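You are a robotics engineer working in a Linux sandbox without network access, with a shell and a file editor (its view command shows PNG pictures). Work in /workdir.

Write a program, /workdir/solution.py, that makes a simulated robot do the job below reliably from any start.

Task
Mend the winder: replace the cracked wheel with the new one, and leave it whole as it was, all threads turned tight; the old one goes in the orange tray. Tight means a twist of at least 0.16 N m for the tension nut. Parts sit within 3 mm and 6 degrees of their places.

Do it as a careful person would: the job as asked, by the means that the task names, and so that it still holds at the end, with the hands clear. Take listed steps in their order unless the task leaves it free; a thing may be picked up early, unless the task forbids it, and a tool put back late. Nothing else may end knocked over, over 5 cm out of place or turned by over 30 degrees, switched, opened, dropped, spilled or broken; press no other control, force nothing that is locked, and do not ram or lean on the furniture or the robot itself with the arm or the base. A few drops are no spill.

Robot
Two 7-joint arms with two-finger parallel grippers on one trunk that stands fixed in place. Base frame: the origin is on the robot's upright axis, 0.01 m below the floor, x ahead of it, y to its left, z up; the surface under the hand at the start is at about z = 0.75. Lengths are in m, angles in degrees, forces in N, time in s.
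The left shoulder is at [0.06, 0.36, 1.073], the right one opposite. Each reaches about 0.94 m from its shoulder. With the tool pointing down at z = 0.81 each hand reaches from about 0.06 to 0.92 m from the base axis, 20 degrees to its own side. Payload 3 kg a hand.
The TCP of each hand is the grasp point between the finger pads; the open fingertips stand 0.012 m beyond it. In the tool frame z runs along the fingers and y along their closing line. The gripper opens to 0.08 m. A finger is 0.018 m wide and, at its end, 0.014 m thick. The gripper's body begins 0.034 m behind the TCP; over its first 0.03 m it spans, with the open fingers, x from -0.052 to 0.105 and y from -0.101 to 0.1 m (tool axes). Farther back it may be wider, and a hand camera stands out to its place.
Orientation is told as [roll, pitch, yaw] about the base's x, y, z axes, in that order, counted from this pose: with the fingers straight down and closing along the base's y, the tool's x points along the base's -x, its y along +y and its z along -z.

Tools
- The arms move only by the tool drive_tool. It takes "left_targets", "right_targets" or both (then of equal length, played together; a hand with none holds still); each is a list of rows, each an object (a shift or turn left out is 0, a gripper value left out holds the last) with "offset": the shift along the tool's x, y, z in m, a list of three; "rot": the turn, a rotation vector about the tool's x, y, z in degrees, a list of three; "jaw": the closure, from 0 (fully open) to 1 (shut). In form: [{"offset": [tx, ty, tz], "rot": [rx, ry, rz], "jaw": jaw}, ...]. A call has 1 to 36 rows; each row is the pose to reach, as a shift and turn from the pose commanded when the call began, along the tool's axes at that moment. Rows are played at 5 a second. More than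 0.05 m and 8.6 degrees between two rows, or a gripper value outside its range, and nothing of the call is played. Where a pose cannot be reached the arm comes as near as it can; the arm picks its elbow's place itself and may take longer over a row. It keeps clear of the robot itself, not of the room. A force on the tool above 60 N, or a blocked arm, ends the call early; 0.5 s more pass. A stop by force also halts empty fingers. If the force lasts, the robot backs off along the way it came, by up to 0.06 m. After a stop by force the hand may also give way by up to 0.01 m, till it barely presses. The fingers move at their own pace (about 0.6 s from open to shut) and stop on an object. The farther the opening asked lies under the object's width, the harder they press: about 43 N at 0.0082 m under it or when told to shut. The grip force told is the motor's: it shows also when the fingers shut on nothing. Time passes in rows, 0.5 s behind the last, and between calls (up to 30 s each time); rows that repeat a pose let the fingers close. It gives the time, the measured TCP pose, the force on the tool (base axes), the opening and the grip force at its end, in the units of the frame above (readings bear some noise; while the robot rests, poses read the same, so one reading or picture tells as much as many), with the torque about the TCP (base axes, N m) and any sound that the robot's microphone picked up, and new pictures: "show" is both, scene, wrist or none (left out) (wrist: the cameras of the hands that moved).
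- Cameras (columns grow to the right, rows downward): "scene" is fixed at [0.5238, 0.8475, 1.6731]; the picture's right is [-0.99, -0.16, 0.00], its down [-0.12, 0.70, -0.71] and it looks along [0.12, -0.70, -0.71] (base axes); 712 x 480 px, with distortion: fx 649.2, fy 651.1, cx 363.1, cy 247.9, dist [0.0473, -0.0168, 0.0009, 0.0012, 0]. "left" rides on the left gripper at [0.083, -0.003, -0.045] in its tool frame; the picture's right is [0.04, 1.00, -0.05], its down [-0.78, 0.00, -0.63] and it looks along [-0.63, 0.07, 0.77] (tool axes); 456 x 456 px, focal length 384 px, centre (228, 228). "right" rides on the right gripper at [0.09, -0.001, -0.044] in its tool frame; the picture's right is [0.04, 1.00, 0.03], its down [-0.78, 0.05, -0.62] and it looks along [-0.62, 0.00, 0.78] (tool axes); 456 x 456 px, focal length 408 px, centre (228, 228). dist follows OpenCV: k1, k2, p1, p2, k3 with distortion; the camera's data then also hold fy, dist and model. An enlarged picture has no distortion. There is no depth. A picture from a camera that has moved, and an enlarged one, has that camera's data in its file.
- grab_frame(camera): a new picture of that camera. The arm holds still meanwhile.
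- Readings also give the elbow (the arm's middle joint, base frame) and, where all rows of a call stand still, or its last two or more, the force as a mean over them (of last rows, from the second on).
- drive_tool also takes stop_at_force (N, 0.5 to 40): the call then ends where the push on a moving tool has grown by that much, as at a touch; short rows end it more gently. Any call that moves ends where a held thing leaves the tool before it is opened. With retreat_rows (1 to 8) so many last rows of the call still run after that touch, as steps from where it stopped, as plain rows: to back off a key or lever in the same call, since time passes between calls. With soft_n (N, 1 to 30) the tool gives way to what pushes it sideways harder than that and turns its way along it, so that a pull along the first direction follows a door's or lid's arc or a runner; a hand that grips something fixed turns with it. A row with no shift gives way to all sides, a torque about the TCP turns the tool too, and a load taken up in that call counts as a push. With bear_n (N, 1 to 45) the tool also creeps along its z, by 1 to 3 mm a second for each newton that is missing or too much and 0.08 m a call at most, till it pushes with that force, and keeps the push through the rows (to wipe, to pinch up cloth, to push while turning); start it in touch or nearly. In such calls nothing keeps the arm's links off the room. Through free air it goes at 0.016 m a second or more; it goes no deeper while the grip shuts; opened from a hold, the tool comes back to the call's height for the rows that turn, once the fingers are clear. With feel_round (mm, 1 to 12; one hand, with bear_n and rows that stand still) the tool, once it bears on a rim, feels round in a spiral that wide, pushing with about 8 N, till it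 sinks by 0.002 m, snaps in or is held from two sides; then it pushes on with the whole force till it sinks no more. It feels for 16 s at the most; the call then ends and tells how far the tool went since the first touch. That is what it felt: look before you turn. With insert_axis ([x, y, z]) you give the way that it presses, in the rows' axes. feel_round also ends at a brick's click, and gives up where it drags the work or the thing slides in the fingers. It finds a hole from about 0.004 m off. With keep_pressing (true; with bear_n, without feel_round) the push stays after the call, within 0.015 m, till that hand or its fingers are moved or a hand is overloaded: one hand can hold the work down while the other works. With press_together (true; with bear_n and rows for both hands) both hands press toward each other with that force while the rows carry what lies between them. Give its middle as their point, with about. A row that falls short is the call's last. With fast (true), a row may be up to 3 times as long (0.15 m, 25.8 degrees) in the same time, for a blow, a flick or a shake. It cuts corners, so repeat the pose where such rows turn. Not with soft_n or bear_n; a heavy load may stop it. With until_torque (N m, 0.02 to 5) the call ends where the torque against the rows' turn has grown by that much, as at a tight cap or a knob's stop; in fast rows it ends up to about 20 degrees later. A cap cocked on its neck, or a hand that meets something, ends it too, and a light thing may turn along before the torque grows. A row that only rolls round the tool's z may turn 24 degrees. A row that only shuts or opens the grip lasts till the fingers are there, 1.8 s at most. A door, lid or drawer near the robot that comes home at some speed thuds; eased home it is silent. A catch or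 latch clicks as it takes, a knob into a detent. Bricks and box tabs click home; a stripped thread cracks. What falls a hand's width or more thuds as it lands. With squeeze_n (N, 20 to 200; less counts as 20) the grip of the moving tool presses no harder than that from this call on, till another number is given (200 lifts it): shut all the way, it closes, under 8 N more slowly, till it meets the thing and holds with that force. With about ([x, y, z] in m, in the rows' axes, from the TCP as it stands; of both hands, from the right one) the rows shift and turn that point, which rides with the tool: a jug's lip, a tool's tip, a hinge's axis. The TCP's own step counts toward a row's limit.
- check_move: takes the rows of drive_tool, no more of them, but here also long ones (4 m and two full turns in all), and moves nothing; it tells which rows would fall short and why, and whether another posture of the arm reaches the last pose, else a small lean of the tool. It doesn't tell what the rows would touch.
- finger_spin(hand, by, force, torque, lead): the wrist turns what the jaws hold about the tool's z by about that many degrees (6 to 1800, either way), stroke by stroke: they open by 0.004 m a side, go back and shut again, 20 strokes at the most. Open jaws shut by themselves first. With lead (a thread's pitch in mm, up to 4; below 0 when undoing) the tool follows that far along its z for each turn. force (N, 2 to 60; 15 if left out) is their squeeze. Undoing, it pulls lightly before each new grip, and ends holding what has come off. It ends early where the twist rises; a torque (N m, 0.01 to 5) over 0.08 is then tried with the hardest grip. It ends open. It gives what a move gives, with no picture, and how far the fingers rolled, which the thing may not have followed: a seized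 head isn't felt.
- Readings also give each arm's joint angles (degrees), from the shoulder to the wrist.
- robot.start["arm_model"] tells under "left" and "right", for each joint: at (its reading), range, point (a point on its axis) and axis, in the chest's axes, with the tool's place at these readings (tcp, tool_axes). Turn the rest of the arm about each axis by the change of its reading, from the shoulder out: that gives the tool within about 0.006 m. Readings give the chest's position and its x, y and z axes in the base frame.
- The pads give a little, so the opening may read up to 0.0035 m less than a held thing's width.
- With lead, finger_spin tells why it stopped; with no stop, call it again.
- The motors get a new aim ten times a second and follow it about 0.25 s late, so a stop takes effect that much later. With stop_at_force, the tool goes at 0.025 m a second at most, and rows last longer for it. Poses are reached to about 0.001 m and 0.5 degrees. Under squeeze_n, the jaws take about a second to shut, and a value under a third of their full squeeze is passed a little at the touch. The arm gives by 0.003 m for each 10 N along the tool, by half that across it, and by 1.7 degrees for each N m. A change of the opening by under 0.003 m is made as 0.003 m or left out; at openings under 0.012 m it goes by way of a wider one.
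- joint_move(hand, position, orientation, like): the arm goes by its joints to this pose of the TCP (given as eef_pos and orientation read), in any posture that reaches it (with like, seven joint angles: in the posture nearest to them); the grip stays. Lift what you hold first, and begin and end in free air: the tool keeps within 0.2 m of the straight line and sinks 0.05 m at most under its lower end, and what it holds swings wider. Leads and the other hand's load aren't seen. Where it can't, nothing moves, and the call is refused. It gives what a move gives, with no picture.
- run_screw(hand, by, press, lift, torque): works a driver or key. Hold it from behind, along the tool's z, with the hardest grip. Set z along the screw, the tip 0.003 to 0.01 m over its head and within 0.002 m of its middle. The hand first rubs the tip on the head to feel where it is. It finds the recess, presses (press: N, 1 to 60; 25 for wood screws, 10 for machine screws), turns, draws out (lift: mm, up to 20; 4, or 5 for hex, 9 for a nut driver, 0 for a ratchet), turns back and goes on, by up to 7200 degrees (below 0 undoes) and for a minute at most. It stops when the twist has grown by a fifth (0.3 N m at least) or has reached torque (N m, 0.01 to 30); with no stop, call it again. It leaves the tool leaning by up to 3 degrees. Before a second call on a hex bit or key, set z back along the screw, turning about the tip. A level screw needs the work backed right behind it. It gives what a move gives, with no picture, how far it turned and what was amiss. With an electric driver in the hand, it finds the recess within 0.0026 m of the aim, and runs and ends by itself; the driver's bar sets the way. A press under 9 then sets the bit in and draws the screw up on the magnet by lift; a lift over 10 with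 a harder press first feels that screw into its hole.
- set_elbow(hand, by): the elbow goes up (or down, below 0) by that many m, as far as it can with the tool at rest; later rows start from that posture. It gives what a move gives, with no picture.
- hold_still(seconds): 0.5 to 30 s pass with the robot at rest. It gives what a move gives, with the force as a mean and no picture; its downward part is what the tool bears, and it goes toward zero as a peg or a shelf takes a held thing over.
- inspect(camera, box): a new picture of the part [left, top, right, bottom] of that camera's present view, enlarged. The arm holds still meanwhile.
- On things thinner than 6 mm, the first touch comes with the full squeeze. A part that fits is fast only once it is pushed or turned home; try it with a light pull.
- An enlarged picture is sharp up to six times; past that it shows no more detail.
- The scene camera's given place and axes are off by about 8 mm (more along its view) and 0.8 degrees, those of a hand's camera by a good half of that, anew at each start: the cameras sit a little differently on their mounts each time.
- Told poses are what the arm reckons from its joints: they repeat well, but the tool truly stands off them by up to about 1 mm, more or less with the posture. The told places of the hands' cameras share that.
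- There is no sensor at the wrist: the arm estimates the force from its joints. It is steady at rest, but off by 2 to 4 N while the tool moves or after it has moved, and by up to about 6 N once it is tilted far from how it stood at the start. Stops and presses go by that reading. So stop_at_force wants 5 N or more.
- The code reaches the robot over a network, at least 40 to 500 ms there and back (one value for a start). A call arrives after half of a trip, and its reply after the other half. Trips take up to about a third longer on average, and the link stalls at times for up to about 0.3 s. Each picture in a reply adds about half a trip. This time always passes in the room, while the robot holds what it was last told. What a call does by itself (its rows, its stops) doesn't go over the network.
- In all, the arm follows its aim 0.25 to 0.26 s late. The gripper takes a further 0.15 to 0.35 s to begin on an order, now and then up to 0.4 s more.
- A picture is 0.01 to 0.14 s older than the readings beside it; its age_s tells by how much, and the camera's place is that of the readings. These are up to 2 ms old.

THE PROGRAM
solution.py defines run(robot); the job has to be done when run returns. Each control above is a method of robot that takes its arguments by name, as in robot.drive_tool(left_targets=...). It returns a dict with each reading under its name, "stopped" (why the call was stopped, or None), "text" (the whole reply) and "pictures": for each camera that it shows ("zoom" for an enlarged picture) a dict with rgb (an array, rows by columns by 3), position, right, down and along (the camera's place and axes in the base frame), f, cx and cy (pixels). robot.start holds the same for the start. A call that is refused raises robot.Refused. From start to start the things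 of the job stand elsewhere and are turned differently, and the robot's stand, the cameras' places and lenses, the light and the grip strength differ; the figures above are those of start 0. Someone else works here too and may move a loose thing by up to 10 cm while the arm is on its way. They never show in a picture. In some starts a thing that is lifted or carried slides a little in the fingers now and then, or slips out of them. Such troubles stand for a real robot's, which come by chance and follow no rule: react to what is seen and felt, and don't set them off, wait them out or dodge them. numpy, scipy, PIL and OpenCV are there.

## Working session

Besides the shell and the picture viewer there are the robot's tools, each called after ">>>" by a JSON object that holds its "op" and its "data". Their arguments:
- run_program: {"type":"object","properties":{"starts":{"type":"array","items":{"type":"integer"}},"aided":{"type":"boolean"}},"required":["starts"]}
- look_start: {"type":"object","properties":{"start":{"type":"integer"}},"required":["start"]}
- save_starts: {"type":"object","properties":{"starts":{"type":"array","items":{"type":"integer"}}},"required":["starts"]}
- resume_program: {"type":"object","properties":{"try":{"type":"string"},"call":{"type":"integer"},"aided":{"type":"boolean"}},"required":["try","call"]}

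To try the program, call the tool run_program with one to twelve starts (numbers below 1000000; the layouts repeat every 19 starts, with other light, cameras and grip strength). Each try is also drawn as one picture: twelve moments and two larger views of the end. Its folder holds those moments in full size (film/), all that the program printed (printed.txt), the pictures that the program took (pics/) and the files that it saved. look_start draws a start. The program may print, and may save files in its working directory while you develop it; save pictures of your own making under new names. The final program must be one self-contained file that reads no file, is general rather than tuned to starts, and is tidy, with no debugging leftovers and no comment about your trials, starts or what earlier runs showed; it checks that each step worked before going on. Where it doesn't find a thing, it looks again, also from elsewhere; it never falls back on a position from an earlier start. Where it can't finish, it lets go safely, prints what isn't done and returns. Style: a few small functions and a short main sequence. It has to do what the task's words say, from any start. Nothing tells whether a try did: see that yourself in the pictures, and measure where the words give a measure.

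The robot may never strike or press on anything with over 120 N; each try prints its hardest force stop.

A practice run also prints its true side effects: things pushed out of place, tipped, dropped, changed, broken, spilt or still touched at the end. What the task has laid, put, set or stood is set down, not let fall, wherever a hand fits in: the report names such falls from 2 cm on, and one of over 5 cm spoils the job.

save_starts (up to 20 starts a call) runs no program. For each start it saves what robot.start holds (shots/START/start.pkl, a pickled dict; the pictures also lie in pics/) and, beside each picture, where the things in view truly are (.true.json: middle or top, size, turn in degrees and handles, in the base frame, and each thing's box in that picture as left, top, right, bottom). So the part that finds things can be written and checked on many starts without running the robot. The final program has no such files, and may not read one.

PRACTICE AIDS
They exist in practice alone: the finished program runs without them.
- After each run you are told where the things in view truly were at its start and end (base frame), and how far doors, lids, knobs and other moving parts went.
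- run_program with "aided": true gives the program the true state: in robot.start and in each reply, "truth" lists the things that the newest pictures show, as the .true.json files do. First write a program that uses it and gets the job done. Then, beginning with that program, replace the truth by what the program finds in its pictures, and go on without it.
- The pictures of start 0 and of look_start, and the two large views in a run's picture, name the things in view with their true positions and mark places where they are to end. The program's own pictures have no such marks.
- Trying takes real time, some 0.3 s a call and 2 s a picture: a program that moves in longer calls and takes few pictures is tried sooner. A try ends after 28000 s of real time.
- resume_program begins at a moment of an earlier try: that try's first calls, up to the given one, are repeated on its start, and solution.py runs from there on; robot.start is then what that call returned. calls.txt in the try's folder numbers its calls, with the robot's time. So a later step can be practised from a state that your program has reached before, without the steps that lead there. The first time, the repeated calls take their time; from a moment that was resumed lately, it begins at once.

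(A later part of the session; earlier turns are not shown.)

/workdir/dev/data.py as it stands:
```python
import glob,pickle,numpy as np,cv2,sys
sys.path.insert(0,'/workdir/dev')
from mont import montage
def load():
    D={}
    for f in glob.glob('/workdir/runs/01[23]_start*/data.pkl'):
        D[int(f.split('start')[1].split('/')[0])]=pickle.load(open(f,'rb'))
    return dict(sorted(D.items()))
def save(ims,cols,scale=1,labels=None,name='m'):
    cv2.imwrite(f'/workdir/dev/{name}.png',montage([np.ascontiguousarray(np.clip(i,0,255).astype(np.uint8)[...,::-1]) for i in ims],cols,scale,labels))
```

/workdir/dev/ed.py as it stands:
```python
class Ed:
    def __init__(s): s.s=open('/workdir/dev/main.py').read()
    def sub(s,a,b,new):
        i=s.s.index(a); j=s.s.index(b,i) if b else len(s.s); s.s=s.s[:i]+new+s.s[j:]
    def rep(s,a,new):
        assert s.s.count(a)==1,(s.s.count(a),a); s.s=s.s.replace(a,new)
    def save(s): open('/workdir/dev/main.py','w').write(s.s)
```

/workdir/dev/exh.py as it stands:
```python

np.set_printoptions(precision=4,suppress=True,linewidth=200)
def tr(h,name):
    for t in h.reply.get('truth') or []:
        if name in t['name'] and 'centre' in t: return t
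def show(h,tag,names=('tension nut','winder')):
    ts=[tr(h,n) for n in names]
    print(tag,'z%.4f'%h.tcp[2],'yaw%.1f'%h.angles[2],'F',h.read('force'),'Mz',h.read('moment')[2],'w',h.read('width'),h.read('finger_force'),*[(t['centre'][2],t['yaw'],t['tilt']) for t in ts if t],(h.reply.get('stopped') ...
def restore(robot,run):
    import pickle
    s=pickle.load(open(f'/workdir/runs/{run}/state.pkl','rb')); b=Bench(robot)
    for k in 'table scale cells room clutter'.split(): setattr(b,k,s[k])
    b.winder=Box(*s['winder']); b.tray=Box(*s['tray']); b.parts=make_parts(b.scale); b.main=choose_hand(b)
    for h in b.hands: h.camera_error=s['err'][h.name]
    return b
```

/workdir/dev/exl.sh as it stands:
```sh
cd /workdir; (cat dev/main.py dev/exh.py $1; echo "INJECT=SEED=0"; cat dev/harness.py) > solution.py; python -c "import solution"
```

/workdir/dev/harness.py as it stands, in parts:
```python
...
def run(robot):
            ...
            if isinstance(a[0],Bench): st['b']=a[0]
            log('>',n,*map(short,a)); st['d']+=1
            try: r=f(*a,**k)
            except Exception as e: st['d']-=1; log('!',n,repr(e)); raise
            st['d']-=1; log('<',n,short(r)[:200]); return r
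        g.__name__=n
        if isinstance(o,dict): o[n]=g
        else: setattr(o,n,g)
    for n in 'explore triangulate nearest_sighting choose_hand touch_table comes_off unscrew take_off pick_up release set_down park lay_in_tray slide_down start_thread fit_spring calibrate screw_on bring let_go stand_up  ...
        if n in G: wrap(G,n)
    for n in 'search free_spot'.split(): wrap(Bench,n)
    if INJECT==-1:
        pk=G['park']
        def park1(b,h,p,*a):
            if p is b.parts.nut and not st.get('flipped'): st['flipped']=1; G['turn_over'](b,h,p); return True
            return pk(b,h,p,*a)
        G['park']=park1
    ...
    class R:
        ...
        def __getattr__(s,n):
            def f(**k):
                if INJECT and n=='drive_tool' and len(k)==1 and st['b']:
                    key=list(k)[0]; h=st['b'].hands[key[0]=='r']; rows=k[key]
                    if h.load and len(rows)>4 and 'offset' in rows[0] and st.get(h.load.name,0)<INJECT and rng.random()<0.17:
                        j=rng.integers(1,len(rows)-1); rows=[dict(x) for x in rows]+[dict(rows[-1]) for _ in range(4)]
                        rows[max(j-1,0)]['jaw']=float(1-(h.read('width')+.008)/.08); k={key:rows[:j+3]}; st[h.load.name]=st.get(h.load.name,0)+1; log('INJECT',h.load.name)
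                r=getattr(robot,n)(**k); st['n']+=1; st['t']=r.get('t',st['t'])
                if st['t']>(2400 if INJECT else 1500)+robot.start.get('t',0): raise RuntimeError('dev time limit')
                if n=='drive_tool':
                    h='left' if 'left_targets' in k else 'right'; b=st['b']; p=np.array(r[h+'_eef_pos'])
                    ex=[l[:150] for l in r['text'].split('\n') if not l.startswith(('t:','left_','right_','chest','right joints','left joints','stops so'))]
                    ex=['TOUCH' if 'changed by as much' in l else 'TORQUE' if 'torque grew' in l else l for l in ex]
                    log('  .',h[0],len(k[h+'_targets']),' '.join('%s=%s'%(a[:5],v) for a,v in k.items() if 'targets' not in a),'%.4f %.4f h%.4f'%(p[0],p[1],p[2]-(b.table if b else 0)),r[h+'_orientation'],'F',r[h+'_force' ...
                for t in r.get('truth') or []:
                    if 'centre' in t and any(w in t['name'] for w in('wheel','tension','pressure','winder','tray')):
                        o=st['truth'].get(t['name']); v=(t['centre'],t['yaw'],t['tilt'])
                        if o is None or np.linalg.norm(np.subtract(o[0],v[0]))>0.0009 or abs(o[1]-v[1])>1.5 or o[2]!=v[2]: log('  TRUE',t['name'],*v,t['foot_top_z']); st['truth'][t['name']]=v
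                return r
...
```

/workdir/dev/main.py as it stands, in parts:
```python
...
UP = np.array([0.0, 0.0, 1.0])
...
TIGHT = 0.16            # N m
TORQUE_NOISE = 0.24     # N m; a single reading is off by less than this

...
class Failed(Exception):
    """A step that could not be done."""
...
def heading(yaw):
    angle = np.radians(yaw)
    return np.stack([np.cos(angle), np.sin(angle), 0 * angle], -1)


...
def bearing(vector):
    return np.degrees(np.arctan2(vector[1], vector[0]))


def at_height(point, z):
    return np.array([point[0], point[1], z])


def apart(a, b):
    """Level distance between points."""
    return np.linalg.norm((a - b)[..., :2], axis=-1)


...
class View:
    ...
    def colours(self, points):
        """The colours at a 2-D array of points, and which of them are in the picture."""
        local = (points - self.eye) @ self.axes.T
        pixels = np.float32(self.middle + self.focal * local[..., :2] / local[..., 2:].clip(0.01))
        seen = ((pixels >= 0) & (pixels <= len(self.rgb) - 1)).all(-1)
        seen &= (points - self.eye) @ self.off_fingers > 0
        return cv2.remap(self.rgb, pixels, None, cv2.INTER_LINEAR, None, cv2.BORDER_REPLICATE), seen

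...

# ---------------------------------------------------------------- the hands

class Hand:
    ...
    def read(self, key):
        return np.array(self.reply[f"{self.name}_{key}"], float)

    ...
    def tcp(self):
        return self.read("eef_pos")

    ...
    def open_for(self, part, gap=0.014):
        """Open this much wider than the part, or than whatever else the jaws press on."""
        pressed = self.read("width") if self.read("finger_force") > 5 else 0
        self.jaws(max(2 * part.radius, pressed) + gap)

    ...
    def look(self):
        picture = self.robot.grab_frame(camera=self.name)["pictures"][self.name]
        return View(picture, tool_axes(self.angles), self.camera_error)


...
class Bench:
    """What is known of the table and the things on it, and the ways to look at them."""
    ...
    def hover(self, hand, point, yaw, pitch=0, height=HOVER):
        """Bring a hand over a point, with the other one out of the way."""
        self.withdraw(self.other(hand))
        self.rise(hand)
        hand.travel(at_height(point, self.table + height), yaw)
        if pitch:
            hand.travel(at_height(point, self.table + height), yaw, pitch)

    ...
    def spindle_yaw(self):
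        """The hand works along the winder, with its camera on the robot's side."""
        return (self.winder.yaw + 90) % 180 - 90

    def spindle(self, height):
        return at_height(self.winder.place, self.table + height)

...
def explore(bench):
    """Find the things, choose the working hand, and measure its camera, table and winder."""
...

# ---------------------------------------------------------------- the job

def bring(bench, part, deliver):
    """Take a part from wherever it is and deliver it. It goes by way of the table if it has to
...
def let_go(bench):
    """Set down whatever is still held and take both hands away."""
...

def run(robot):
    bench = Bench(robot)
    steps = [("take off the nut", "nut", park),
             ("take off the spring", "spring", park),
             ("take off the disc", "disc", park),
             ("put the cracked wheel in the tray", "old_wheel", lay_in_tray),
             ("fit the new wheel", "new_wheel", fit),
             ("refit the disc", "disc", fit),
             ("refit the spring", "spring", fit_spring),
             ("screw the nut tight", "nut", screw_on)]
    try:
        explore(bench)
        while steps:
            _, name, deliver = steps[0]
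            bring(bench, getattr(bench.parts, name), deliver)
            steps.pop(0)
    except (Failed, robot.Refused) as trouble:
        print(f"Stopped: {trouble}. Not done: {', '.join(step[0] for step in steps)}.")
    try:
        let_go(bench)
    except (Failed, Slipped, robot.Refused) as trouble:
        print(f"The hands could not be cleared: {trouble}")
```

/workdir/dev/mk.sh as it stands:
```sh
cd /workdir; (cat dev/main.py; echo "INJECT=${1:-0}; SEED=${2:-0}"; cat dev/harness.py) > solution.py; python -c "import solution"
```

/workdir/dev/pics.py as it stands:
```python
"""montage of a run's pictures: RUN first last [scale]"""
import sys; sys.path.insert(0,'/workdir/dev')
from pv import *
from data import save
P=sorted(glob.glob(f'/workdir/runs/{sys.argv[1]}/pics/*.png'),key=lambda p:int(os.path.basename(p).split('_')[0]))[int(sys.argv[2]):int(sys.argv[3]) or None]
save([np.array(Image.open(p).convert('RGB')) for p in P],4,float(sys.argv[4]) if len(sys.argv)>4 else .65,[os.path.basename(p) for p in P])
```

```bash
cd /workdir && cat > /tmp/e.py <<'EOF'
import sys,re; sys.path.insert(0,'/workdir/dev')
from ed import Ed
e=Ed()
e.rep('''# ---------------------------------------------------------------- the hands
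''','''def side_shift(view, point, radius):
    """How far to the side of the point a dark, upright cylinder of this radius stands."""
    across, shifts = heading(bearing(point - view.eye) + 90), np.linspace(-0.005, 0.005, 101)
    contrast = 0
    for side in (-1, 1):
        for beyond in (-0.0005, 0.0005):
            line = point + np.outer(shifts + side * (radius + beyond), across)
            strip = line + np.linspace(-0.002, 0.002, 9)[:, None, None] * UP
            contrast += beyond * np.sqrt(view.colours(strip)[0]).mean((0, 2))
    return shifts[ndimage.gaussian_filter1d(contrast, 3).argmax()]


# ---------------------------------------------------------------- the hands
''')
e.rep('''# ---------------------------------------------------------------- the job
''','''def spring_is_centred(bench):
    """Compare the spring with the nut from two sides: it is loose until the nut is down."""
    hand, nut, spring, shifts = bench.main, bench.parts.nut, bench.parts.spring, []
    for yaw in (bench.spindle_yaw(), bench.spindle_yaw() - 90 * hand.side):
        bench.hover(hand, bench.winder.place - 0.04 * heading(yaw), yaw)
        view = hand.look()
        shifts.append(side_shift(view, bench.spindle(spring.seat + 0.004), spring.radius)
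                      - side_shift(view, bench.spindle(nut.seat + 0.011), nut.radius))
    return np.hypot(*shifts) < SPRING_PLAY


# ---------------------------------------------------------------- the job

MENDING = [("take off the nut", "nut", park),
           ("take off the spring", "spring", park),
           ("take off the disc", "disc", park),
           ("put the cracked wheel in the tray", "old_wheel", lay_in_tray),
           ("fit the new wheel", "new_wheel", fit),
           ("refit the disc", "disc", fit),
           ("refit the spring", "spring", fit_spring),
           ("screw the nut tight", "nut", screw_on)]
CENTRING = [("take off the nut again", "nut", park),
            ("centre the spring", "spring", fit_spring),
            ("screw the nut tight again", "nut", screw_on)]

''')
e.rep('''TORQUE_NOISE = 0.24 ''','''SPRING_PLAY = 0.0024    # off the spindle's axis; the task's 3 mm less the error of seeing it
TORQUE_NOISE = 0.24 ''')
e.sub('def run(robot):','    except (Failed, robot.Refused) as trouble:','''def run(robot):
    bench, steps = Bench(robot), list(MENDING)
    try:
        explore(bench)
        for _ in range(2):
            while steps:
                _, name, deliver = steps[0]
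                bring(bench, getattr(bench.parts, name), deliver)
                steps.pop(0)
            if spring_is_centred(bench):
                break
            steps = list(CENTRING)
        else:
            raise Failed("the spring does not stay centred")
''')
e.save()
s=open('/workdir/dev/harness.py').read().replace("turn_over hub_is_up'","turn_over hub_is_up spring_is_centred side_shift'").replace('2400 if INJECT else 1500','2600')
open('/workdir/dev/harness.py','w').write(s)
EOF
python /tmp/e.py; awk 'length>100' dev/main.py; grep -n "< screw_on" runs/029_start65/log.txt runs/025_start54/log.txt | cut -c1-100
cat > dev/e8.py <<'EOF'
def run(robot):
    b=restore(robot,'029_start65'); b.parts.old_wheel.place=b.tray.place
    def sh():
        T={t['name']:t for t in robot.grab_frame(camera=b.main.name)['truth']}
        print([(n,T[n]['centre'],T[n]['yaw']) for n in ('bobbin winder','tension spring','tension nut') if n in T])
    print(spring_is_centred(b)); sh()
    for _,name,deliver in CENTRING: bring(b,getattr(b.parts,name),globals()[deliver.__name__])
    print(spring_is_centred(b)); sh(); let_go(b)
EOF
sh dev/exl.sh dev/e8.py; tail -6 runs/029_start65/calls.txt
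```

```text
runs/029_start65/log.txt:739:783.1 #438   < screw_on True
runs/025_start54/log.txt:722:833.3 #431   < screw_on True
436 783.1 s drive_tool
437 783.2 s grab_frame
438 783.4 s grab_frame
439 784.4 s drive_tool
440 787.4 s drive_tool
441 788.6 s drive_tool
```

>>> {"op": "resume_program", "data": {"try": "029_start65", "call": 436, "aided": true}}

```text
start 65: the program ran to its end; ended at 1185 s after 204 calls; force stops 0; side effects: none; picture: runs/039_start65/film.png
truly, at the start (base frame, m): bobbin winder middle [0.658, -0.181, 0.791], turned -79.0 degrees; new wheel middle [0.829, -0.186, 0.745], turned -161.0 degrees; pressure disc middle [0.658, -0.181, 0.81], turned -79.0 degrees; tension spring middle [0.658, -0.181, 0.823], turned -79.0 degrees; tension nut middle [0.658, -0.181, 0.841], turned -79.0 degrees; cracked wheel middle [0.658, -0.181, 0.799], turned -79.0 degrees; orange tray top [0.682, 0.057, 0.742], turned -100.0 degrees; cone holder middle [0.738, -0.607, 0.757], turned -76.0 degrees; orange tray middle [0.682, 0.057, 0.75], turned -100.0 degrees; cone pad middle [0.668, -0.736, 0.743], turned -96.0 degrees
truly, at the end (base frame, m): bobbin winder middle [0.658, -0.181, 0.791], turned -79.0 degrees; new wheel middle [0.658, -0.181, 0.799], turned -137.0 degrees; pressure disc middle [0.658, -0.181, 0.81], turned -78.0 degrees; tension spring middle [0.658, -0.18, 0.823], turned -61.0 degrees; tension nut middle [0.658, -0.181, 0.841], turned -104.0 degrees; cracked wheel middle [0.686, 0.06, 0.749], turned -81.0 degrees; orange tray top [0.682, 0.057, 0.742], turned -100.0 degrees
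False
[('bobbin winder', [0.658, -0.181, 0.791], -79.0), ('tension spring', [0.661, -0.181, 0.823], -60.0), ('tension nut', [0.658, -0.181, 0.841], -86.0)]
True
[('bobbin winder', [0.658, -0.181, 0.791], -79.0), ('tension spring', [0.658, -0.18, 0.823], -61.0), ('tension nut', [0.658, -0.181, 0.841], -104.0)]
```

```bash
cd /workdir && R=$(ls -d runs/* | tail -1); echo $R; grep "< side_shift\|< spring_is\|> bring\|! \|< screw_on" $R/log.txt | cut -c1-100; python dev/pics.py $(basename $R) -4 0 .7
```

```text
runs/039_start65
784.3 #2   < side_shift 0.0006
784.3 #2   < side_shift 0.0004
787.6 #4   < side_shift -0.0021
787.6 #4   < side_shift 0.001
787.6 #4  < spring_is_centred False
787.6 #5  > bring  nut park
900.8 #74  > bring  spring fit_spring
947.0 #95  > bring  nut[ 0.78   -0.11    0.7384] screw_on
1173.9 #196   < screw_on True
1175.5 #198   < side_shift 0.0005
1175.5 #198   < side_shift 0.0001
1178.8 #200   < side_shift 0.0003
1178.8 #200   < side_shift 0.0003
1178.8 #200  < spring_is_centred True
```

View /workdir/dev/m.png

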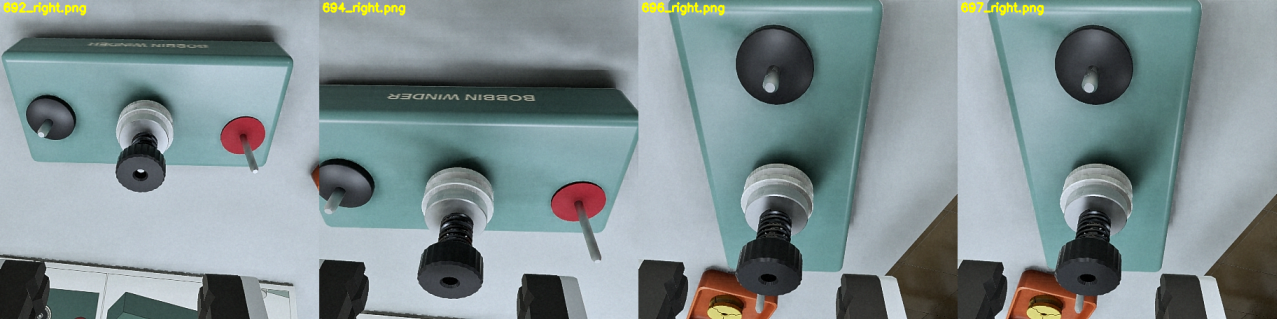

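```bash
cd /workdir && cat > /tmp/e.py <<'EOF'
import sys,re; sys.path.insert(0,'/workdir/dev')
from ed import Ed
e=Ed()
e.sub('''        except Slipped:
            hand = min(bench.hands''','''        if misses > 3:''','''        except Slipped:
            note_slip(bench, part)
''')
e.rep('''def bring(bench, part, deliver):''','''def note_slip(bench, part):
    """Free the working hand, and note where the search for the lost part is to begin."""
    print(f"The {part.name} slipped and is fetched again.")
    hand = min(bench.hands, key=lambda hand: hand.tcp[2])
    hand.open_for(part, 0.012)
    on_spindle = apart(hand.tcp, bench.winder.place) < 0.06
    part.place = None if on_spindle else at_height(hand.tcp, bench.table)
    part.tumbled = part is bench.parts.spring


def bring(bench, part, deliver):''')
e.save()
EOF
python /tmp/e.py; cp dev/main.py solution.py; cp dev/main.py dev/main_040.py; python -c "import solution"; sed -n '/^# -* the job/,$p' solution.py
```

```text
# ---------------------------------------------------------------- the job

MENDING = [("take off the nut", "nut", park),
           ("take off the spring", "spring", park),
           ("take off the disc", "disc", park),
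           ("put the cracked wheel in the tray", "old_wheel", lay_in_tray),
           ("fit the new wheel", "new_wheel", fit),
           ("refit the disc", "disc", fit),
           ("refit the spring", "spring", fit_spring),
           ("screw the nut tight", "nut", screw_on)]
CENTRING = [("take off the nut again", "nut", park),
            ("centre the spring", "spring", fit_spring),
            ("screw the nut tight again", "nut", screw_on)]


def note_slip(bench, part):
    """Free the working hand, and note where the search for the lost part is to begin."""
    print(f"The {part.name} slipped and is fetched again.")
    hand = min(bench.hands, key=lambda hand: hand.tcp[2])
    hand.open_for(part, 0.012)
    on_spindle = apart(hand.tcp, bench.winder.place) < 0.06
    part.place = None if on_spindle else at_height(hand.tcp, bench.table)
    part.tumbled = part is bench.parts.spring


def bring(bench, part, deliver):
    """Take a part from wherever it is and deliver it. It goes by way of the table if it has to
    change hands or grip, and is looked for and fetched again if it slips."""
    misses = 0
    for _ in range(24):
        taker = bench.main
        if deliver is lay_in_tray and taker.spare_reach(bench.tray.place) < 0:
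            taker = max(bench.hands, key=lambda hand: hand.spare_reach(bench.tray.place))
        try:
            hand = take_off(bench, part) if part.place is None else pick_up(bench, part, taker)
            if hand is taker and not hand.lean:
                if part.tumbled:
                    stand_up(bench, hand, part)
                elif part.inverted:
                    turn_over(bench, hand, part)
                elif deliver(bench, hand, part):
                    return
                else:
                    misses += 1
            if hand and hand.load:
                park(bench, hand, part, taker)
        except Slipped:
            note_slip(bench, part)
        if misses > 3:
            break
    raise Failed(f"the {part.name} could not be brought to its place")


def let_go(bench):
    """Set down whatever is still held and take both hands away."""
    for hand in sorted(bench.hands, key=lambda hand: hand.tcp[2]):
        if hand.load and hand.tcp[2] > bench.table + HOVER - 0.01:
            park(bench, hand, hand.load)
        hand.jaws(hand.read("width") + 0.01)
        bench.withdraw(hand)


def run(robot):
    bench, steps = Bench(robot), list(MENDING)
    try:
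        explore(bench)
        for _ in range(2):
            while steps:
                _, name, deliver = steps[0]
                bring(bench, getattr(bench.parts, name), deliver)
                steps.pop(0)
            if spring_is_centred(bench):
                break
            steps = list(CENTRING)
        else:
            raise Failed("the spring does not stay centred")
    except (Failed, robot.Refused) as trouble:
        print(f"Stopped: {trouble}. Not done: {', '.join(step[0] for step in steps)}.")
    try:
        let_go(bench)
    except (Failed, Slipped, robot.Refused) as trouble:
        print(f"The hands could not be cleared: {trouble}")
```

>>> {"op": "run_program", "data": {"starts": [148,149,150,151,152,153,154,155,156,157,158,159]}}

```text
start 148: the program ran to its end; ended at 743 s after 368 calls; force stops 0; side effects: none; picture: runs/040_start148/film.png
truly, at the start (base frame, m): bobbin winder middle [0.702, 0.011, 0.801], turned -81.0 degrees; new wheel middle [0.724, -0.228, 0.755], turned 31.0 degrees; pressure disc middle [0.702, 0.011, 0.82], turned -81.0 degrees; tension spring middle [0.702, 0.011, 0.834], turned -81.0 degrees; tension nut middle [0.702, 0.011, 0.852], turned -81.0 degrees; cracked wheel middle [0.702, 0.011, 0.809], turned -81.0 degrees; orange tray top [0.692, 0.235, 0.752], turned -97.0 degrees; binding nut middle [0.646, 0.364, 0.77], turned -56.0 degrees; orange tray middle [0.692, 0.235, 0.76], turned -97.0 degrees; cream cotton swatch middle [0.592, 0.444, 0.764], turned -56.0 degrees
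truly, at the end (base frame, m): bobbin winder middle [0.701, 0.011, 0.801], turned -81.0 degrees; new wheel middle [0.701, 0.011, 0.809], turned 70.0 degrees; pressure disc middle [0.702, 0.011, 0.82], turned -81.0 degrees; tension nut middle [0.701, 0.011, 0.852], turned -6.0 degrees; cracked wheel middle [0.697, 0.233, 0.759], turned -74.0 degrees; orange tray top [0.692, 0.235, 0.752], turned -97.0 degrees; cream cotton swatch middle [0.592, 0.444, 0.764], turned -56.0 degrees

start 149: the program ran to its end; ended at 696 s after 341 calls; force stops 0; side effects: none; picture: runs/040_start149/film.png
truly, at the start (base frame, m): bobbin winder middle [0.555, -0.003, 0.786], turned -54.0 degrees; new wheel middle [0.73, -0.199, 0.741], turned 94.0 degrees; pressure disc middle [0.555, -0.003, 0.805], turned -54.0 degrees; tension spring middle [0.555, -0.003, 0.819], turned -54.0 degrees; tension nut middle [0.555, -0.003, 0.836], turned -54.0 degrees; cracked wheel middle [0.555, -0.003, 0.794], turned -54.0 degrees; orange tray top [0.561, 0.184, 0.738], turned -81.0 degrees; orange tray middle [0.561, 0.184, 0.746], turned -81.0 degrees; cone holder middle [0.818, -0.462, 0.752], turned -71.0 degrees
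truly, at the end (base frame, m): bobbin winder middle [0.555, -0.003, 0.786], turned -54.0 degrees; new wheel middle [0.556, -0.002, 0.794], turned 111.0 degrees; pressure disc middle [0.555, -0.003, 0.805], turned -54.0 degrees; tension spring middle [0.554, -0.002, 0.819], turned -56.0 degrees; tension nut middle [0.555, -0.003, 0.836], turned -66.0 degrees; cracked wheel middle [0.563, 0.189, 0.744], turned -113.0 degrees; orange tray top [0.561, 0.184, 0.738], turned -81.0 degrees; card rest middle [0.563, 0.47, 0.742], turned -82.0 degrees; binding strip middle [0.624, 0.436, 0.754], turned -82.0 degrees

start 150: the program ran to its end; ended at 886 s after 479 calls; force stops 0; side effects: none; picture: runs/040_start150/film.png
truly, at the start (base frame, m): bobbin winder middle [0.767, -0.038, 0.794], turned -83.0 degrees; new wheel middle [0.78, -0.175, 0.751], turned -114.0 degrees; pressure disc middle [0.767, -0.038, 0.812], turned -83.0 degrees; tension spring middle [0.767, -0.038, 0.825], turned -83.0 degrees; tension nut middle [0.767, -0.038, 0.842], turned -83.0 degrees; cracked wheel middle [0.767, -0.038, 0.801], turned -83.0 degrees; orange tray top [0.751, 0.156, 0.748], turned -84.0 degrees; orange tray middle [0.751, 0.156, 0.758], turned -84.0 degrees; binding nut middle [0.736, 0.332, 0.766], turned -83.0 degrees; card rest middle [0.794, 0.383, 0.752], turned -83.0 degrees; binding strip middle [0.853, 0.346, 0.763], turned -83.0 degrees; purple lining swatch middle [0.877, 0.438, 0.761], turned -83.0 degrees
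truly, at the end (base frame, m): bobbin winder middle [0.775, -0.035, 0.794], turned -91.0 degrees; new wheel middle [0.775, -0.035, 0.801], turned 164.0 degrees; pressure disc middle [0.775, -0.035, 0.812], turned -91.0 degrees; tension spring middle [0.775, -0.036, 0.825], turned -80.0 degrees; tension nut middle [0.775, -0.035, 0.842], turned -149.0 degrees; cracked wheel middle [0.758, 0.153, 0.755], turned -34.0 degrees; orange tray top [0.752, 0.156, 0.749], turned -84.0 degrees

start 151: the program ran to its end; ended at 1008 s after 453 calls; force stops 0; side effects: none; picture: runs/040_start151/film.png
truly, at the start (base frame, m): bobbin winder middle [0.554, -0.116, 0.8], turned -81.0 degrees; new wheel middle [0.458, -0.052, 0.755], turned 40.0 degrees; pressure disc middle [0.554, -0.116, 0.818], turned -81.0 degrees; tension nut middle [0.554, -0.116, 0.848], turned -81.0 degrees; cracked wheel middle [0.554, -0.116, 0.807], turned -81.0 degrees; orange tray top [0.586, 0.111, 0.753], turned -98.0 degrees; cone holder middle [0.563, -0.403, 0.765], turned -132.0 degrees; orange tray middle [0.586, 0.111, 0.762], turned -98.0 degrees; cone pad middle [0.567, -0.507, 0.753], turned -96.0 degrees; cone pad middle [0.657, -0.516, 0.753], turned -96.0 degrees; cone holder middle [0.735, -0.434, 0.765], turned -96.0 degrees; binding strip middle [0.714, 0.464, 0.77], turned -103.0 degrees; leaflet middle [0.881, 0.024, 0.882], turned -96.0 degrees; cone holder middle [0.729, -0.557, 0.765], turned -58.0 degrees; binding nut middle [0.593, 0.492, 0.773], turned -103.0 degrees; card rest middle [0.668, 0.518, 0.757], turned -103.0 degrees
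truly, at the end (base frame, m): bobbin winder middle [0.557, -0.11, 0.8], turned -92.0 degrees; new wheel middle [0.557, -0.11, 0.807], turned 9.0 degrees; pressure disc middle [0.557, -0.11, 0.818], turned -90.0 degrees; tension nut middle [0.557, -0.11, 0.848], turned 124.0 degrees; cracked wheel middle [0.59, 0.114, 0.759], turned -82.0 degrees; orange tray top [0.587, 0.111, 0.753], turned -98.0 degrees; binding nut middle [0.593, 0.492, 0.773], turned -103.0 degrees; cone holder middle [0.563, -0.403, 0.765], turned -132.0 degrees; cone pad middle [0.567, -0.507, 0.753], turned -96.0 degrees; cone pad middle [0.558, -0.597, 0.753], turned -96.0 degrees; cream cotton swatch middle [0.613, 0.574, 0.768], turned -103.0 degrees

start 152: the program ran to its end; ended at 779 s after 402 calls; force stops 0; side effects: none; picture: runs/040_start152/film.png
truly, at the start (base frame, m): bobbin winder middle [0.659, -0.044, 0.796], turned -59.0 degrees; new wheel middle [0.712, -0.176, 0.756], turned -62.0 degrees; pressure disc middle [0.659, -0.044, 0.813], turned -59.0 degrees; tension spring middle [0.659, -0.044, 0.825], turned -59.0 degrees; tension nut middle [0.659, -0.044, 0.841], turned -59.0 degrees; cracked wheel middle [0.659, -0.044, 0.803], turned -59.0 degrees; orange tray top [0.67, 0.192, 0.754], turned -114.0 degrees; orange tray middle [0.67, 0.192, 0.762], turned -114.0 degrees; binding nut middle [0.699, 0.396, 0.774], turned -104.0 degrees; binding strip middle [0.81, 0.369, 0.771], turned -104.0 degrees; card rest middle [0.77, 0.427, 0.758], turned -104.0 degrees; cream cotton swatch middle [0.722, 0.488, 0.768], turned -104.0 degrees
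truly, at the end (base frame, m): bobbin winder middle [0.659, -0.044, 0.796], turned -59.0 degrees; new wheel middle [0.66, -0.044, 0.803], turned -95.0 degrees; pressure disc middle [0.659, -0.044, 0.813], turned -40.0 degrees; tension nut middle [0.659, -0.044, 0.841], turned -102.0 degrees; cracked wheel middle [0.673, 0.191, 0.76], turned -107.0 degrees; orange tray top [0.67, 0.192, 0.754], turned -114.0 degrees; cone holder middle [0.64, -0.536, 0.766], turned -71.0 degrees
The pressure disc slipped and is fetched again.

start 153: the program ran to its end; ended at 734 s after 374 calls; force stops 0; side effects: none; picture: runs/040_start153/film.png
truly, at the start (base frame, m): bobbin winder middle [0.738, -0.065, 0.792], turned -111.0 degrees; new wheel middle [0.505, 0.0, 0.75], turned -137.0 degrees; pressure disc middle [0.738, -0.065, 0.809], turned -111.0 degrees; tension spring middle [0.738, -0.065, 0.822], turned -111.0 degrees; tension nut middle [0.738, -0.065, 0.838], turned -111.0 degrees; cracked wheel middle [0.738, -0.065, 0.799], turned -111.0 degrees; orange tray top [0.59, 0.22, 0.748], turned -87.0 degrees; orange tray middle [0.59, 0.22, 0.757], turned -87.0 degrees; binding strip middle [0.613, 0.384, 0.765], turned -122.0 degrees; binding nut middle [0.507, 0.451, 0.768], turned -122.0 degrees; card rest middle [0.589, 0.452, 0.752], turned -122.0 degrees; purple lining swatch middle [0.693, 0.439, 0.763], turned -122.0 degrees; cream cotton swatch middle [0.556, 0.526, 0.763], turned -122.0 degrees; cone holder middle [0.744, -0.432, 0.76], turned -113.0 degrees
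truly, at the end (base frame, m): bobbin winder middle [0.739, -0.065, 0.792], turned -111.0 degrees; cracked wheel middle [0.591, 0.228, 0.754], turned -39.0 degrees; orange tray top [0.59, 0.221, 0.748], turned -87.0 degrees; binding nut middle [0.507, 0.451, 0.768], turned -122.0 degrees; cream cotton swatch middle [0.556, 0.526, 0.763], turned -122.0 degrees; card rest middle [0.589, 0.452, 0.752], turned -122.0 degrees; binding strip middle [0.613, 0.384, 0.765], turned -122.0 degrees

start 154: the program ran to its end; ended at 718 s after 420 calls; force stops 0; side effects: none; picture: runs/040_start154/film.png
truly, at the start (base frame, m): bobbin winder middle [0.763, 0.165, 0.801], turned -86.0 degrees; new wheel middle [0.812, -0.033, 0.754], turned -18.0 degrees; pressure disc middle [0.763, 0.165, 0.819], turned -86.0 degrees; tension spring middle [0.763, 0.165, 0.833], turned -86.0 degrees; tension nut middle [0.763, 0.165, 0.851], turned -86.0 degrees; cracked wheel middle [0.763, 0.165, 0.808], turned -86.0 degrees; orange tray top [0.687, 0.377, 0.751], turned -96.0 degrees; orange tray middle [0.687, 0.377, 0.76], turned -96.0 degrees; cone holder middle [0.868, -0.266, 0.764], turned -39.0 degrees
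truly, at the end (base frame, m): bobbin winder middle [0.763, 0.166, 0.801], turned -86.0 degrees; new wheel middle [0.763, 0.165, 0.808], turned -6.0 degrees; pressure disc middle [0.763, 0.165, 0.819], turned -76.0 degrees; tension spring middle [0.763, 0.166, 0.833], turned -80.0 degrees; tension nut middle [0.763, 0.166, 0.851], turned 52.0 degrees; cracked wheel middle [0.69, 0.377, 0.758], turned -84.0 degrees; orange tray top [0.688, 0.377, 0.751], turned -96.0 degrees
The new wheel slipped and is fetched again.

start 155: the program ran to its end; ended at 288 s after 166 calls; force stops 0; side effects: none; picture: runs/040_start155/film.png
truly, at the start (base frame, m): bobbin winder middle [0.667, -0.032, 0.8], turned -96.0 degrees; new wheel middle [0.602, -0.227, 0.754], turned 111.0 degrees; pressure disc middle [0.667, -0.032, 0.818], turned -96.0 degrees; tension spring middle [0.667, -0.032, 0.832], turned -96.0 degrees; tension nut middle [0.667, -0.032, 0.85], turned -96.0 degrees; cracked wheel middle [0.667, -0.032, 0.807], turned -96.0 degrees; orange tray top [0.654, 0.175, 0.751], turned -96.0 degrees; orange tray middle [0.654, 0.175, 0.76], turned -96.0 degrees; binding nut middle [0.623, 0.404, 0.77], turned -113.0 degrees; binding strip middle [0.729, 0.36, 0.766], turned -113.0 degrees; card rest middle [0.697, 0.42, 0.755], turned -113.0 degrees; cream cotton swatch middle [0.657, 0.483, 0.764], turned -113.0 degrees; purple lining swatch middle [0.794, 0.426, 0.764], turned -113.0 degrees; leaflet middle [0.969, 0.089, 0.889], turned -102.0 degrees
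truly, at the end (base frame, m): bobbin winder middle [0.666, -0.032, 0.8], turned -96.0 degrees; new wheel middle [0.602, -0.227, 0.754], turned 111.0 degrees; pressure disc middle [0.666, -0.032, 0.818], turned -96.0 degrees; tension spring middle [0.666, -0.032, 0.832], turned -96.0 degrees; tension nut middle [0.551, -0.166, 0.761], turned -77.0 degrees; cracked wheel middle [0.666, -0.032, 0.807], turned -96.0 degrees; orange tray top [0.654, 0.175, 0.751], turned -96.0 degrees; binding nut middle [0.623, 0.404, 0.77], turned -113.0 degrees; cream cotton swatch middle [0.657, 0.483, 0.764], turned -113.0 degrees
The tension nut slipped and is fetched again.
Stopped: the tension nut cannot be set down. Not done: take off the nut, take off the spring, take off the disc, put the cracked wheel in the tray, fit the new wheel, refit the disc, refit the spring, screw the nut tight.

start 156: the program ran to its end; ended at 724 s after 361 calls; force stops 0; side effects: none; picture: runs/040_start156/film.png
truly, at the start (base frame, m): bobbin winder middle [0.617, 0.012, 0.786], turned -55.0 degrees; new wheel middle [0.65, -0.218, 0.742], turned -125.0 degrees; pressure disc middle [0.617, 0.012, 0.804], turned -55.0 degrees; tension spring middle [0.617, 0.012, 0.817], turned -55.0 degrees; tension nut middle [0.617, 0.012, 0.834], turned -55.0 degrees; cracked wheel middle [0.617, 0.012, 0.793], turned -55.0 degrees; orange tray top [0.57, 0.212, 0.74], turned -86.0 degrees; orange tray middle [0.57, 0.212, 0.749], turned -86.0 degrees; binding strip middle [0.582, 0.411, 0.756], turned -76.0 degrees; card rest middle [0.52, 0.445, 0.744], turned -76.0 degrees; cone holder middle [0.779, -0.429, 0.752], turned -42.0 degrees; cone holder middle [0.882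, -0.407, 0.752], turned -62.0 degrees; cone pad middle [0.788, -0.554, 0.74], turned -78.0 degrees
truly, at the end (base frame, m): bobbin winder middle [0.617, 0.012, 0.786], turned -55.0 degrees; new wheel middle [0.617, 0.012, 0.793], turned -42.0 degrees; pressure disc middle [0.617, 0.013, 0.804], turned -53.0 degrees; tension spring middle [0.617, 0.012, 0.817], turned -58.0 degrees; tension nut middle [0.617, 0.012, 0.834], turned 66.0 degrees; cracked wheel middle [0.574, 0.209, 0.746], turned -86.0 degrees; orange tray top [0.57, 0.212, 0.74], turned -86.0 degrees; card rest middle [0.52, 0.445, 0.744], turned -76.0 degrees; binding strip middle [0.582, 0.411, 0.756], turned -76.0 degrees

start 157: the program ran to its end; ended at 727 s after 352 calls; force stops 0; side effects: none; picture: runs/040_start157/film.png
truly, at the start (base frame, m): bobbin winder middle [0.421, 0.009, 0.784], turned -80.0 degrees; new wheel middle [0.646, -0.092, 0.74], turned 167.0 degrees; pressure disc middle [0.421, 0.009, 0.803], turned -80.0 degrees; tension spring middle [0.421, 0.009, 0.816], turned -80.0 degrees; tension nut middle [0.421, 0.009, 0.833], turned -80.0 degrees; cracked wheel middle [0.421, 0.009, 0.792], turned -80.0 degrees; orange tray top [0.574, 0.131, 0.737], turned -112.0 degrees; orange tray middle [0.574, 0.131, 0.745], turned -112.0 degrees; leaflet middle [0.842, 0.148, 0.863], turned -70.0 degrees; cone holder middle [0.662, -0.369, 0.751], turned -110.0 degrees; card rest middle [0.463, 0.464, 0.741], turned -67.0 degrees; cream cotton swatch middle [0.385, 0.479, 0.751], turned -67.0 degrees; cone holder middle [0.785, -0.344, 0.751], turned -19.0 degrees
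truly, at the end (base frame, m): bobbin winder middle [0.421, 0.009, 0.784], turned -80.0 degrees; new wheel middle [0.42, 0.009, 0.792], turned 158.0 degrees; pressure disc middle [0.421, 0.009, 0.803], turned -80.0 degrees; tension spring middle [0.42, 0.009, 0.816], turned -76.0 degrees; tension nut middle [0.421, 0.009, 0.833], turned -63.0 degrees; cracked wheel middle [0.577, 0.13, 0.743], turned -109.0 degrees

start 158: the program ran to its end; ended at 693 s after 354 calls; force stops 0; side effects: none; picture: runs/040_start158/film.png
truly, at the start (base frame, m): bobbin winder middle [0.754, 0.055, 0.796], turned -82.0 degrees; new wheel middle [0.608, 0.122, 0.753], turned 69.0 degrees; pressure disc middle [0.754, 0.055, 0.814], turned -82.0 degrees; tension spring middle [0.754, 0.055, 0.827], turned -82.0 degrees; tension nut middle [0.754, 0.055, 0.844], turned -82.0 degrees; cracked wheel middle [0.754, 0.055, 0.804], turned -82.0 degrees; orange tray top [0.623, 0.251, 0.75], turned -88.0 degrees; orange tray middle [0.623, 0.251, 0.76], turned -88.0 degrees; binding strip middle [0.635, 0.438, 0.766], turned -104.0 degrees; cone holder middle [0.834, -0.387, 0.763], turned -99.0 degrees
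truly, at the end (base frame, m): bobbin winder middle [0.755, 0.055, 0.796], turned -82.0 degrees; new wheel middle [0.755, 0.055, 0.804], turned 95.0 degrees; pressure disc middle [0.755, 0.055, 0.814], turned -82.0 degrees; tension spring middle [0.755, 0.055, 0.827], turned -77.0 degrees; tension nut middle [0.755, 0.055, 0.844], turned 116.0 degrees; cracked wheel middle [0.627, 0.249, 0.757], turned -81.0 degrees; orange tray top [0.623, 0.251, 0.75], turned -88.0 degrees; card rest middle [0.595, 0.492, 0.754], turned -104.0 degrees

start 159: the program ran to its end; ended at 758 s after 418 calls; force stops 0; side effects: none; picture: runs/040_start159/film.png
truly, at the start (base frame, m): bobbin winder middle [0.646, 0.209, 0.792], turned -30.0 degrees; new wheel middle [0.716, 0.065, 0.748], turned -106.0 degrees; pressure disc middle [0.646, 0.209, 0.809], turned -30.0 degrees; tension spring middle [0.646, 0.209, 0.822], turned -30.0 degrees; tension nut middle [0.646, 0.209, 0.839], turned -30.0 degrees; cracked wheel middle [0.646, 0.209, 0.799], turned -30.0 degrees; orange tray top [0.565, 0.382, 0.745], turned -63.0 degrees; orange tray middle [0.565, 0.382, 0.754], turned -63.0 degrees; binding strip middle [0.551, 0.542, 0.761], turned -99.0 degrees
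truly, at the end (base frame, m): bobbin winder middle [0.645, 0.209, 0.792], turned -30.0 degrees; new wheel middle [0.646, 0.209, 0.799], turned -131.0 degrees; pressure disc middle [0.646, 0.209, 0.809], turned -29.0 degrees; tension spring middle [0.645, 0.209, 0.822], turned -30.0 degrees; tension nut middle [0.645, 0.209, 0.839], turned 164.0 degrees; cracked wheel middle [0.569, 0.381, 0.752], turned -83.0 degrees; orange tray top [0.565, 0.382, 0.745], turned -63.0 degrees; card rest middle [0.506, 0.596, 0.749], turned -99.0 degrees; orange tray middle [0.565, 0.382, 0.754], turned -63.0 degrees
```

```bash
cd /workdir && python dev/pics.py 040_start155 -8 0 .7; grep grab runs/040_start155/calls.txt | tail -8 | awk '{printf "%s@%s ",$1,$2}'; echo; tail -40 runs/040_start155/calls.txt | awk '{printf "%s@%s ",$1,$2}'
```

```text
114@183.1 116@184.2 122@196.3 124@198.0 126@201.4 129@204.9 131@206.2 133@207.9 
127@204.1 128@204.8 129@204.9 130@206.1 131@206.2 132@207.8 133@207.9 134@212.9 135@214.5 136@216.5 137@219.1 138@221.5 139@224.5 140@227.8 141@231.2 142@236.2 143@237.8 144@238.9 145@241.5 146@244.9 147@247.7 148@251.0 149@252.8 150@254.8 151@258.4 152@259.6 153@261.4 154@262.8 155@264.7 156@268.3 157@269.6 158@271.4 159@273.1 160@275.1 161@278.8 162@280.1 163@281.1 164@282.9 165@287.3 166@288.3 
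```

View /workdir/dev/m.png

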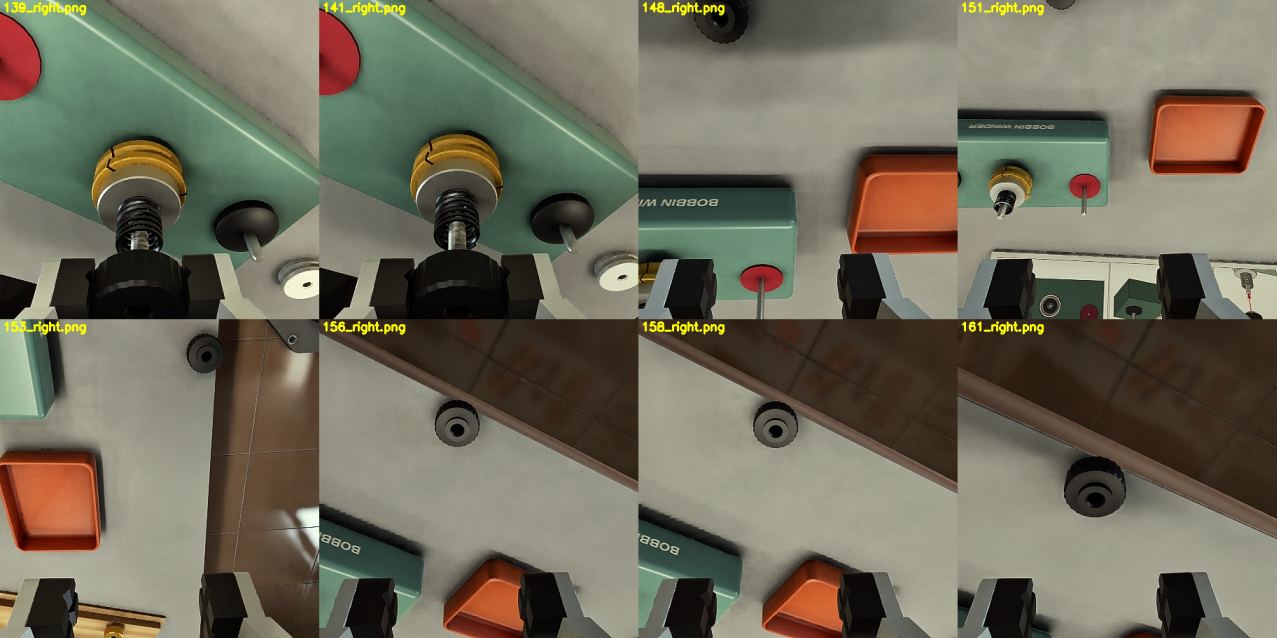

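```bash
cd /workdir && sh dev/mk.sh
```

```text
(no output)
```

>>> {"op": "run_program", "data": {"starts": [155,151], "aided": true}}

```text
start 155: the program ran to its end; ended at 401 s after 239 calls; force stops 0; side effects: none; picture: runs/041_start155/film.png
truly, at the start (base frame, m): bobbin winder middle [0.667, -0.032, 0.8], turned -96.0 degrees; new wheel middle [0.602, -0.227, 0.754], turned 111.0 degrees; pressure disc middle [0.667, -0.032, 0.818], turned -96.0 degrees; tension spring middle [0.667, -0.032, 0.832], turned -96.0 degrees; tension nut middle [0.667, -0.032, 0.85], turned -96.0 degrees; cracked wheel middle [0.667, -0.032, 0.807], turned -96.0 degrees; orange tray top [0.654, 0.175, 0.751], turned -96.0 degrees; orange tray middle [0.654, 0.175, 0.76], turned -96.0 degrees; binding nut middle [0.623, 0.404, 0.77], turned -113.0 degrees; binding strip middle [0.729, 0.36, 0.766], turned -113.0 degrees; card rest middle [0.697, 0.42, 0.755], turned -113.0 degrees; cream cotton swatch middle [0.657, 0.483, 0.764], turned -113.0 degrees; purple lining swatch middle [0.794, 0.426, 0.764], turned -113.0 degrees; leaflet middle [0.969, 0.089, 0.889], turned -102.0 degrees
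truly, at the end (base frame, m): bobbin winder middle [0.666, -0.032, 0.8], turned -96.0 degrees; new wheel middle [0.602, -0.227, 0.754], turned 111.0 degrees; pressure disc middle [0.693, -0.215, 0.751], turned -13.0 degrees; tension spring middle [0.773, -0.174, 0.756], turned -86.0 degrees; tension nut middle [0.557, 0.067, 0.755], turned 99.0 degrees; cracked wheel middle [0.766, -0.246, 0.754], turned -68.0 degrees; orange tray top [0.654, 0.175, 0.751], turned -96.0 degrees; binding nut middle [0.623, 0.404, 0.77], turned -113.0 degrees; cream cotton swatch middle [0.657, 0.483, 0.764], turned -113.0 degrees
Stopped: the cracked wheel could not be brought to its place. Not done: put the cracked wheel in the tray, fit the new wheel, refit the disc, refit the spring, screw the nut tight.

start 151: the program ran to its end; ended at 863 s after 442 calls; force stops 0; side effects: winder wheel on the floor; picture: runs/041_start151/film.png
truly, at the start (base frame, m): bobbin winder middle [0.554, -0.116, 0.8], turned -81.0 degrees; new wheel middle [0.458, -0.052, 0.755], turned 40.0 degrees; pressure disc middle [0.554, -0.116, 0.818], turned -81.0 degrees; tension nut middle [0.554, -0.116, 0.848], turned -81.0 degrees; cracked wheel middle [0.554, -0.116, 0.807], turned -81.0 degrees; orange tray top [0.586, 0.111, 0.753], turned -98.0 degrees; cone holder middle [0.563, -0.403, 0.765], turned -132.0 degrees; orange tray middle [0.586, 0.111, 0.762], turned -98.0 degrees; cone pad middle [0.567, -0.507, 0.753], turned -96.0 degrees; cone pad middle [0.657, -0.516, 0.753], turned -96.0 degrees; cone holder middle [0.735, -0.434, 0.765], turned -96.0 degrees; binding strip middle [0.714, 0.464, 0.77], turned -103.0 degrees; leaflet middle [0.881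, 0.024, 0.882], turned -96.0 degrees; cone holder middle [0.729, -0.557, 0.765], turned -58.0 degrees; binding nut middle [0.593, 0.492, 0.773], turned -103.0 degrees; card rest middle [0.668, 0.518, 0.757], turned -103.0 degrees
truly, at the end (base frame, m): bobbin winder middle [0.553, -0.113, 0.8], turned -74.0 degrees; new wheel middle [0.159, -0.27, 0.015], turned 33.0 degrees; pressure disc middle [0.704, 0.051, 0.753], turned -76.0 degrees; tension spring middle [0.46, 0.034, 0.758], turned -116.0 degrees; tension nut middle [0.66, -0.022, 0.756], turned 134.0 degrees; cracked wheel middle [0.59, 0.114, 0.759], turned -88.0 degrees; orange tray top [0.587, 0.112, 0.753], turned -98.0 degrees; binding nut middle [0.593, 0.492, 0.773], turned -103.0 degrees; cone holder middle [0.563, -0.403, 0.765], turned -132.0 degrees; cone pad middle [0.567, -0.507, 0.753], turned -96.0 degrees; cone pad middle [0.558, -0.597, 0.753], turned -96.0 degrees; cream cotton swatch middle [0.613, 0.574, 0.768], turned -103.0 degrees
The new wheel slipped and is fetched again.
Stopped: the new wheel could not be brought to its place. Not done: fit the new wheel, refit the disc, refit the spring, screw the nut tight.
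```

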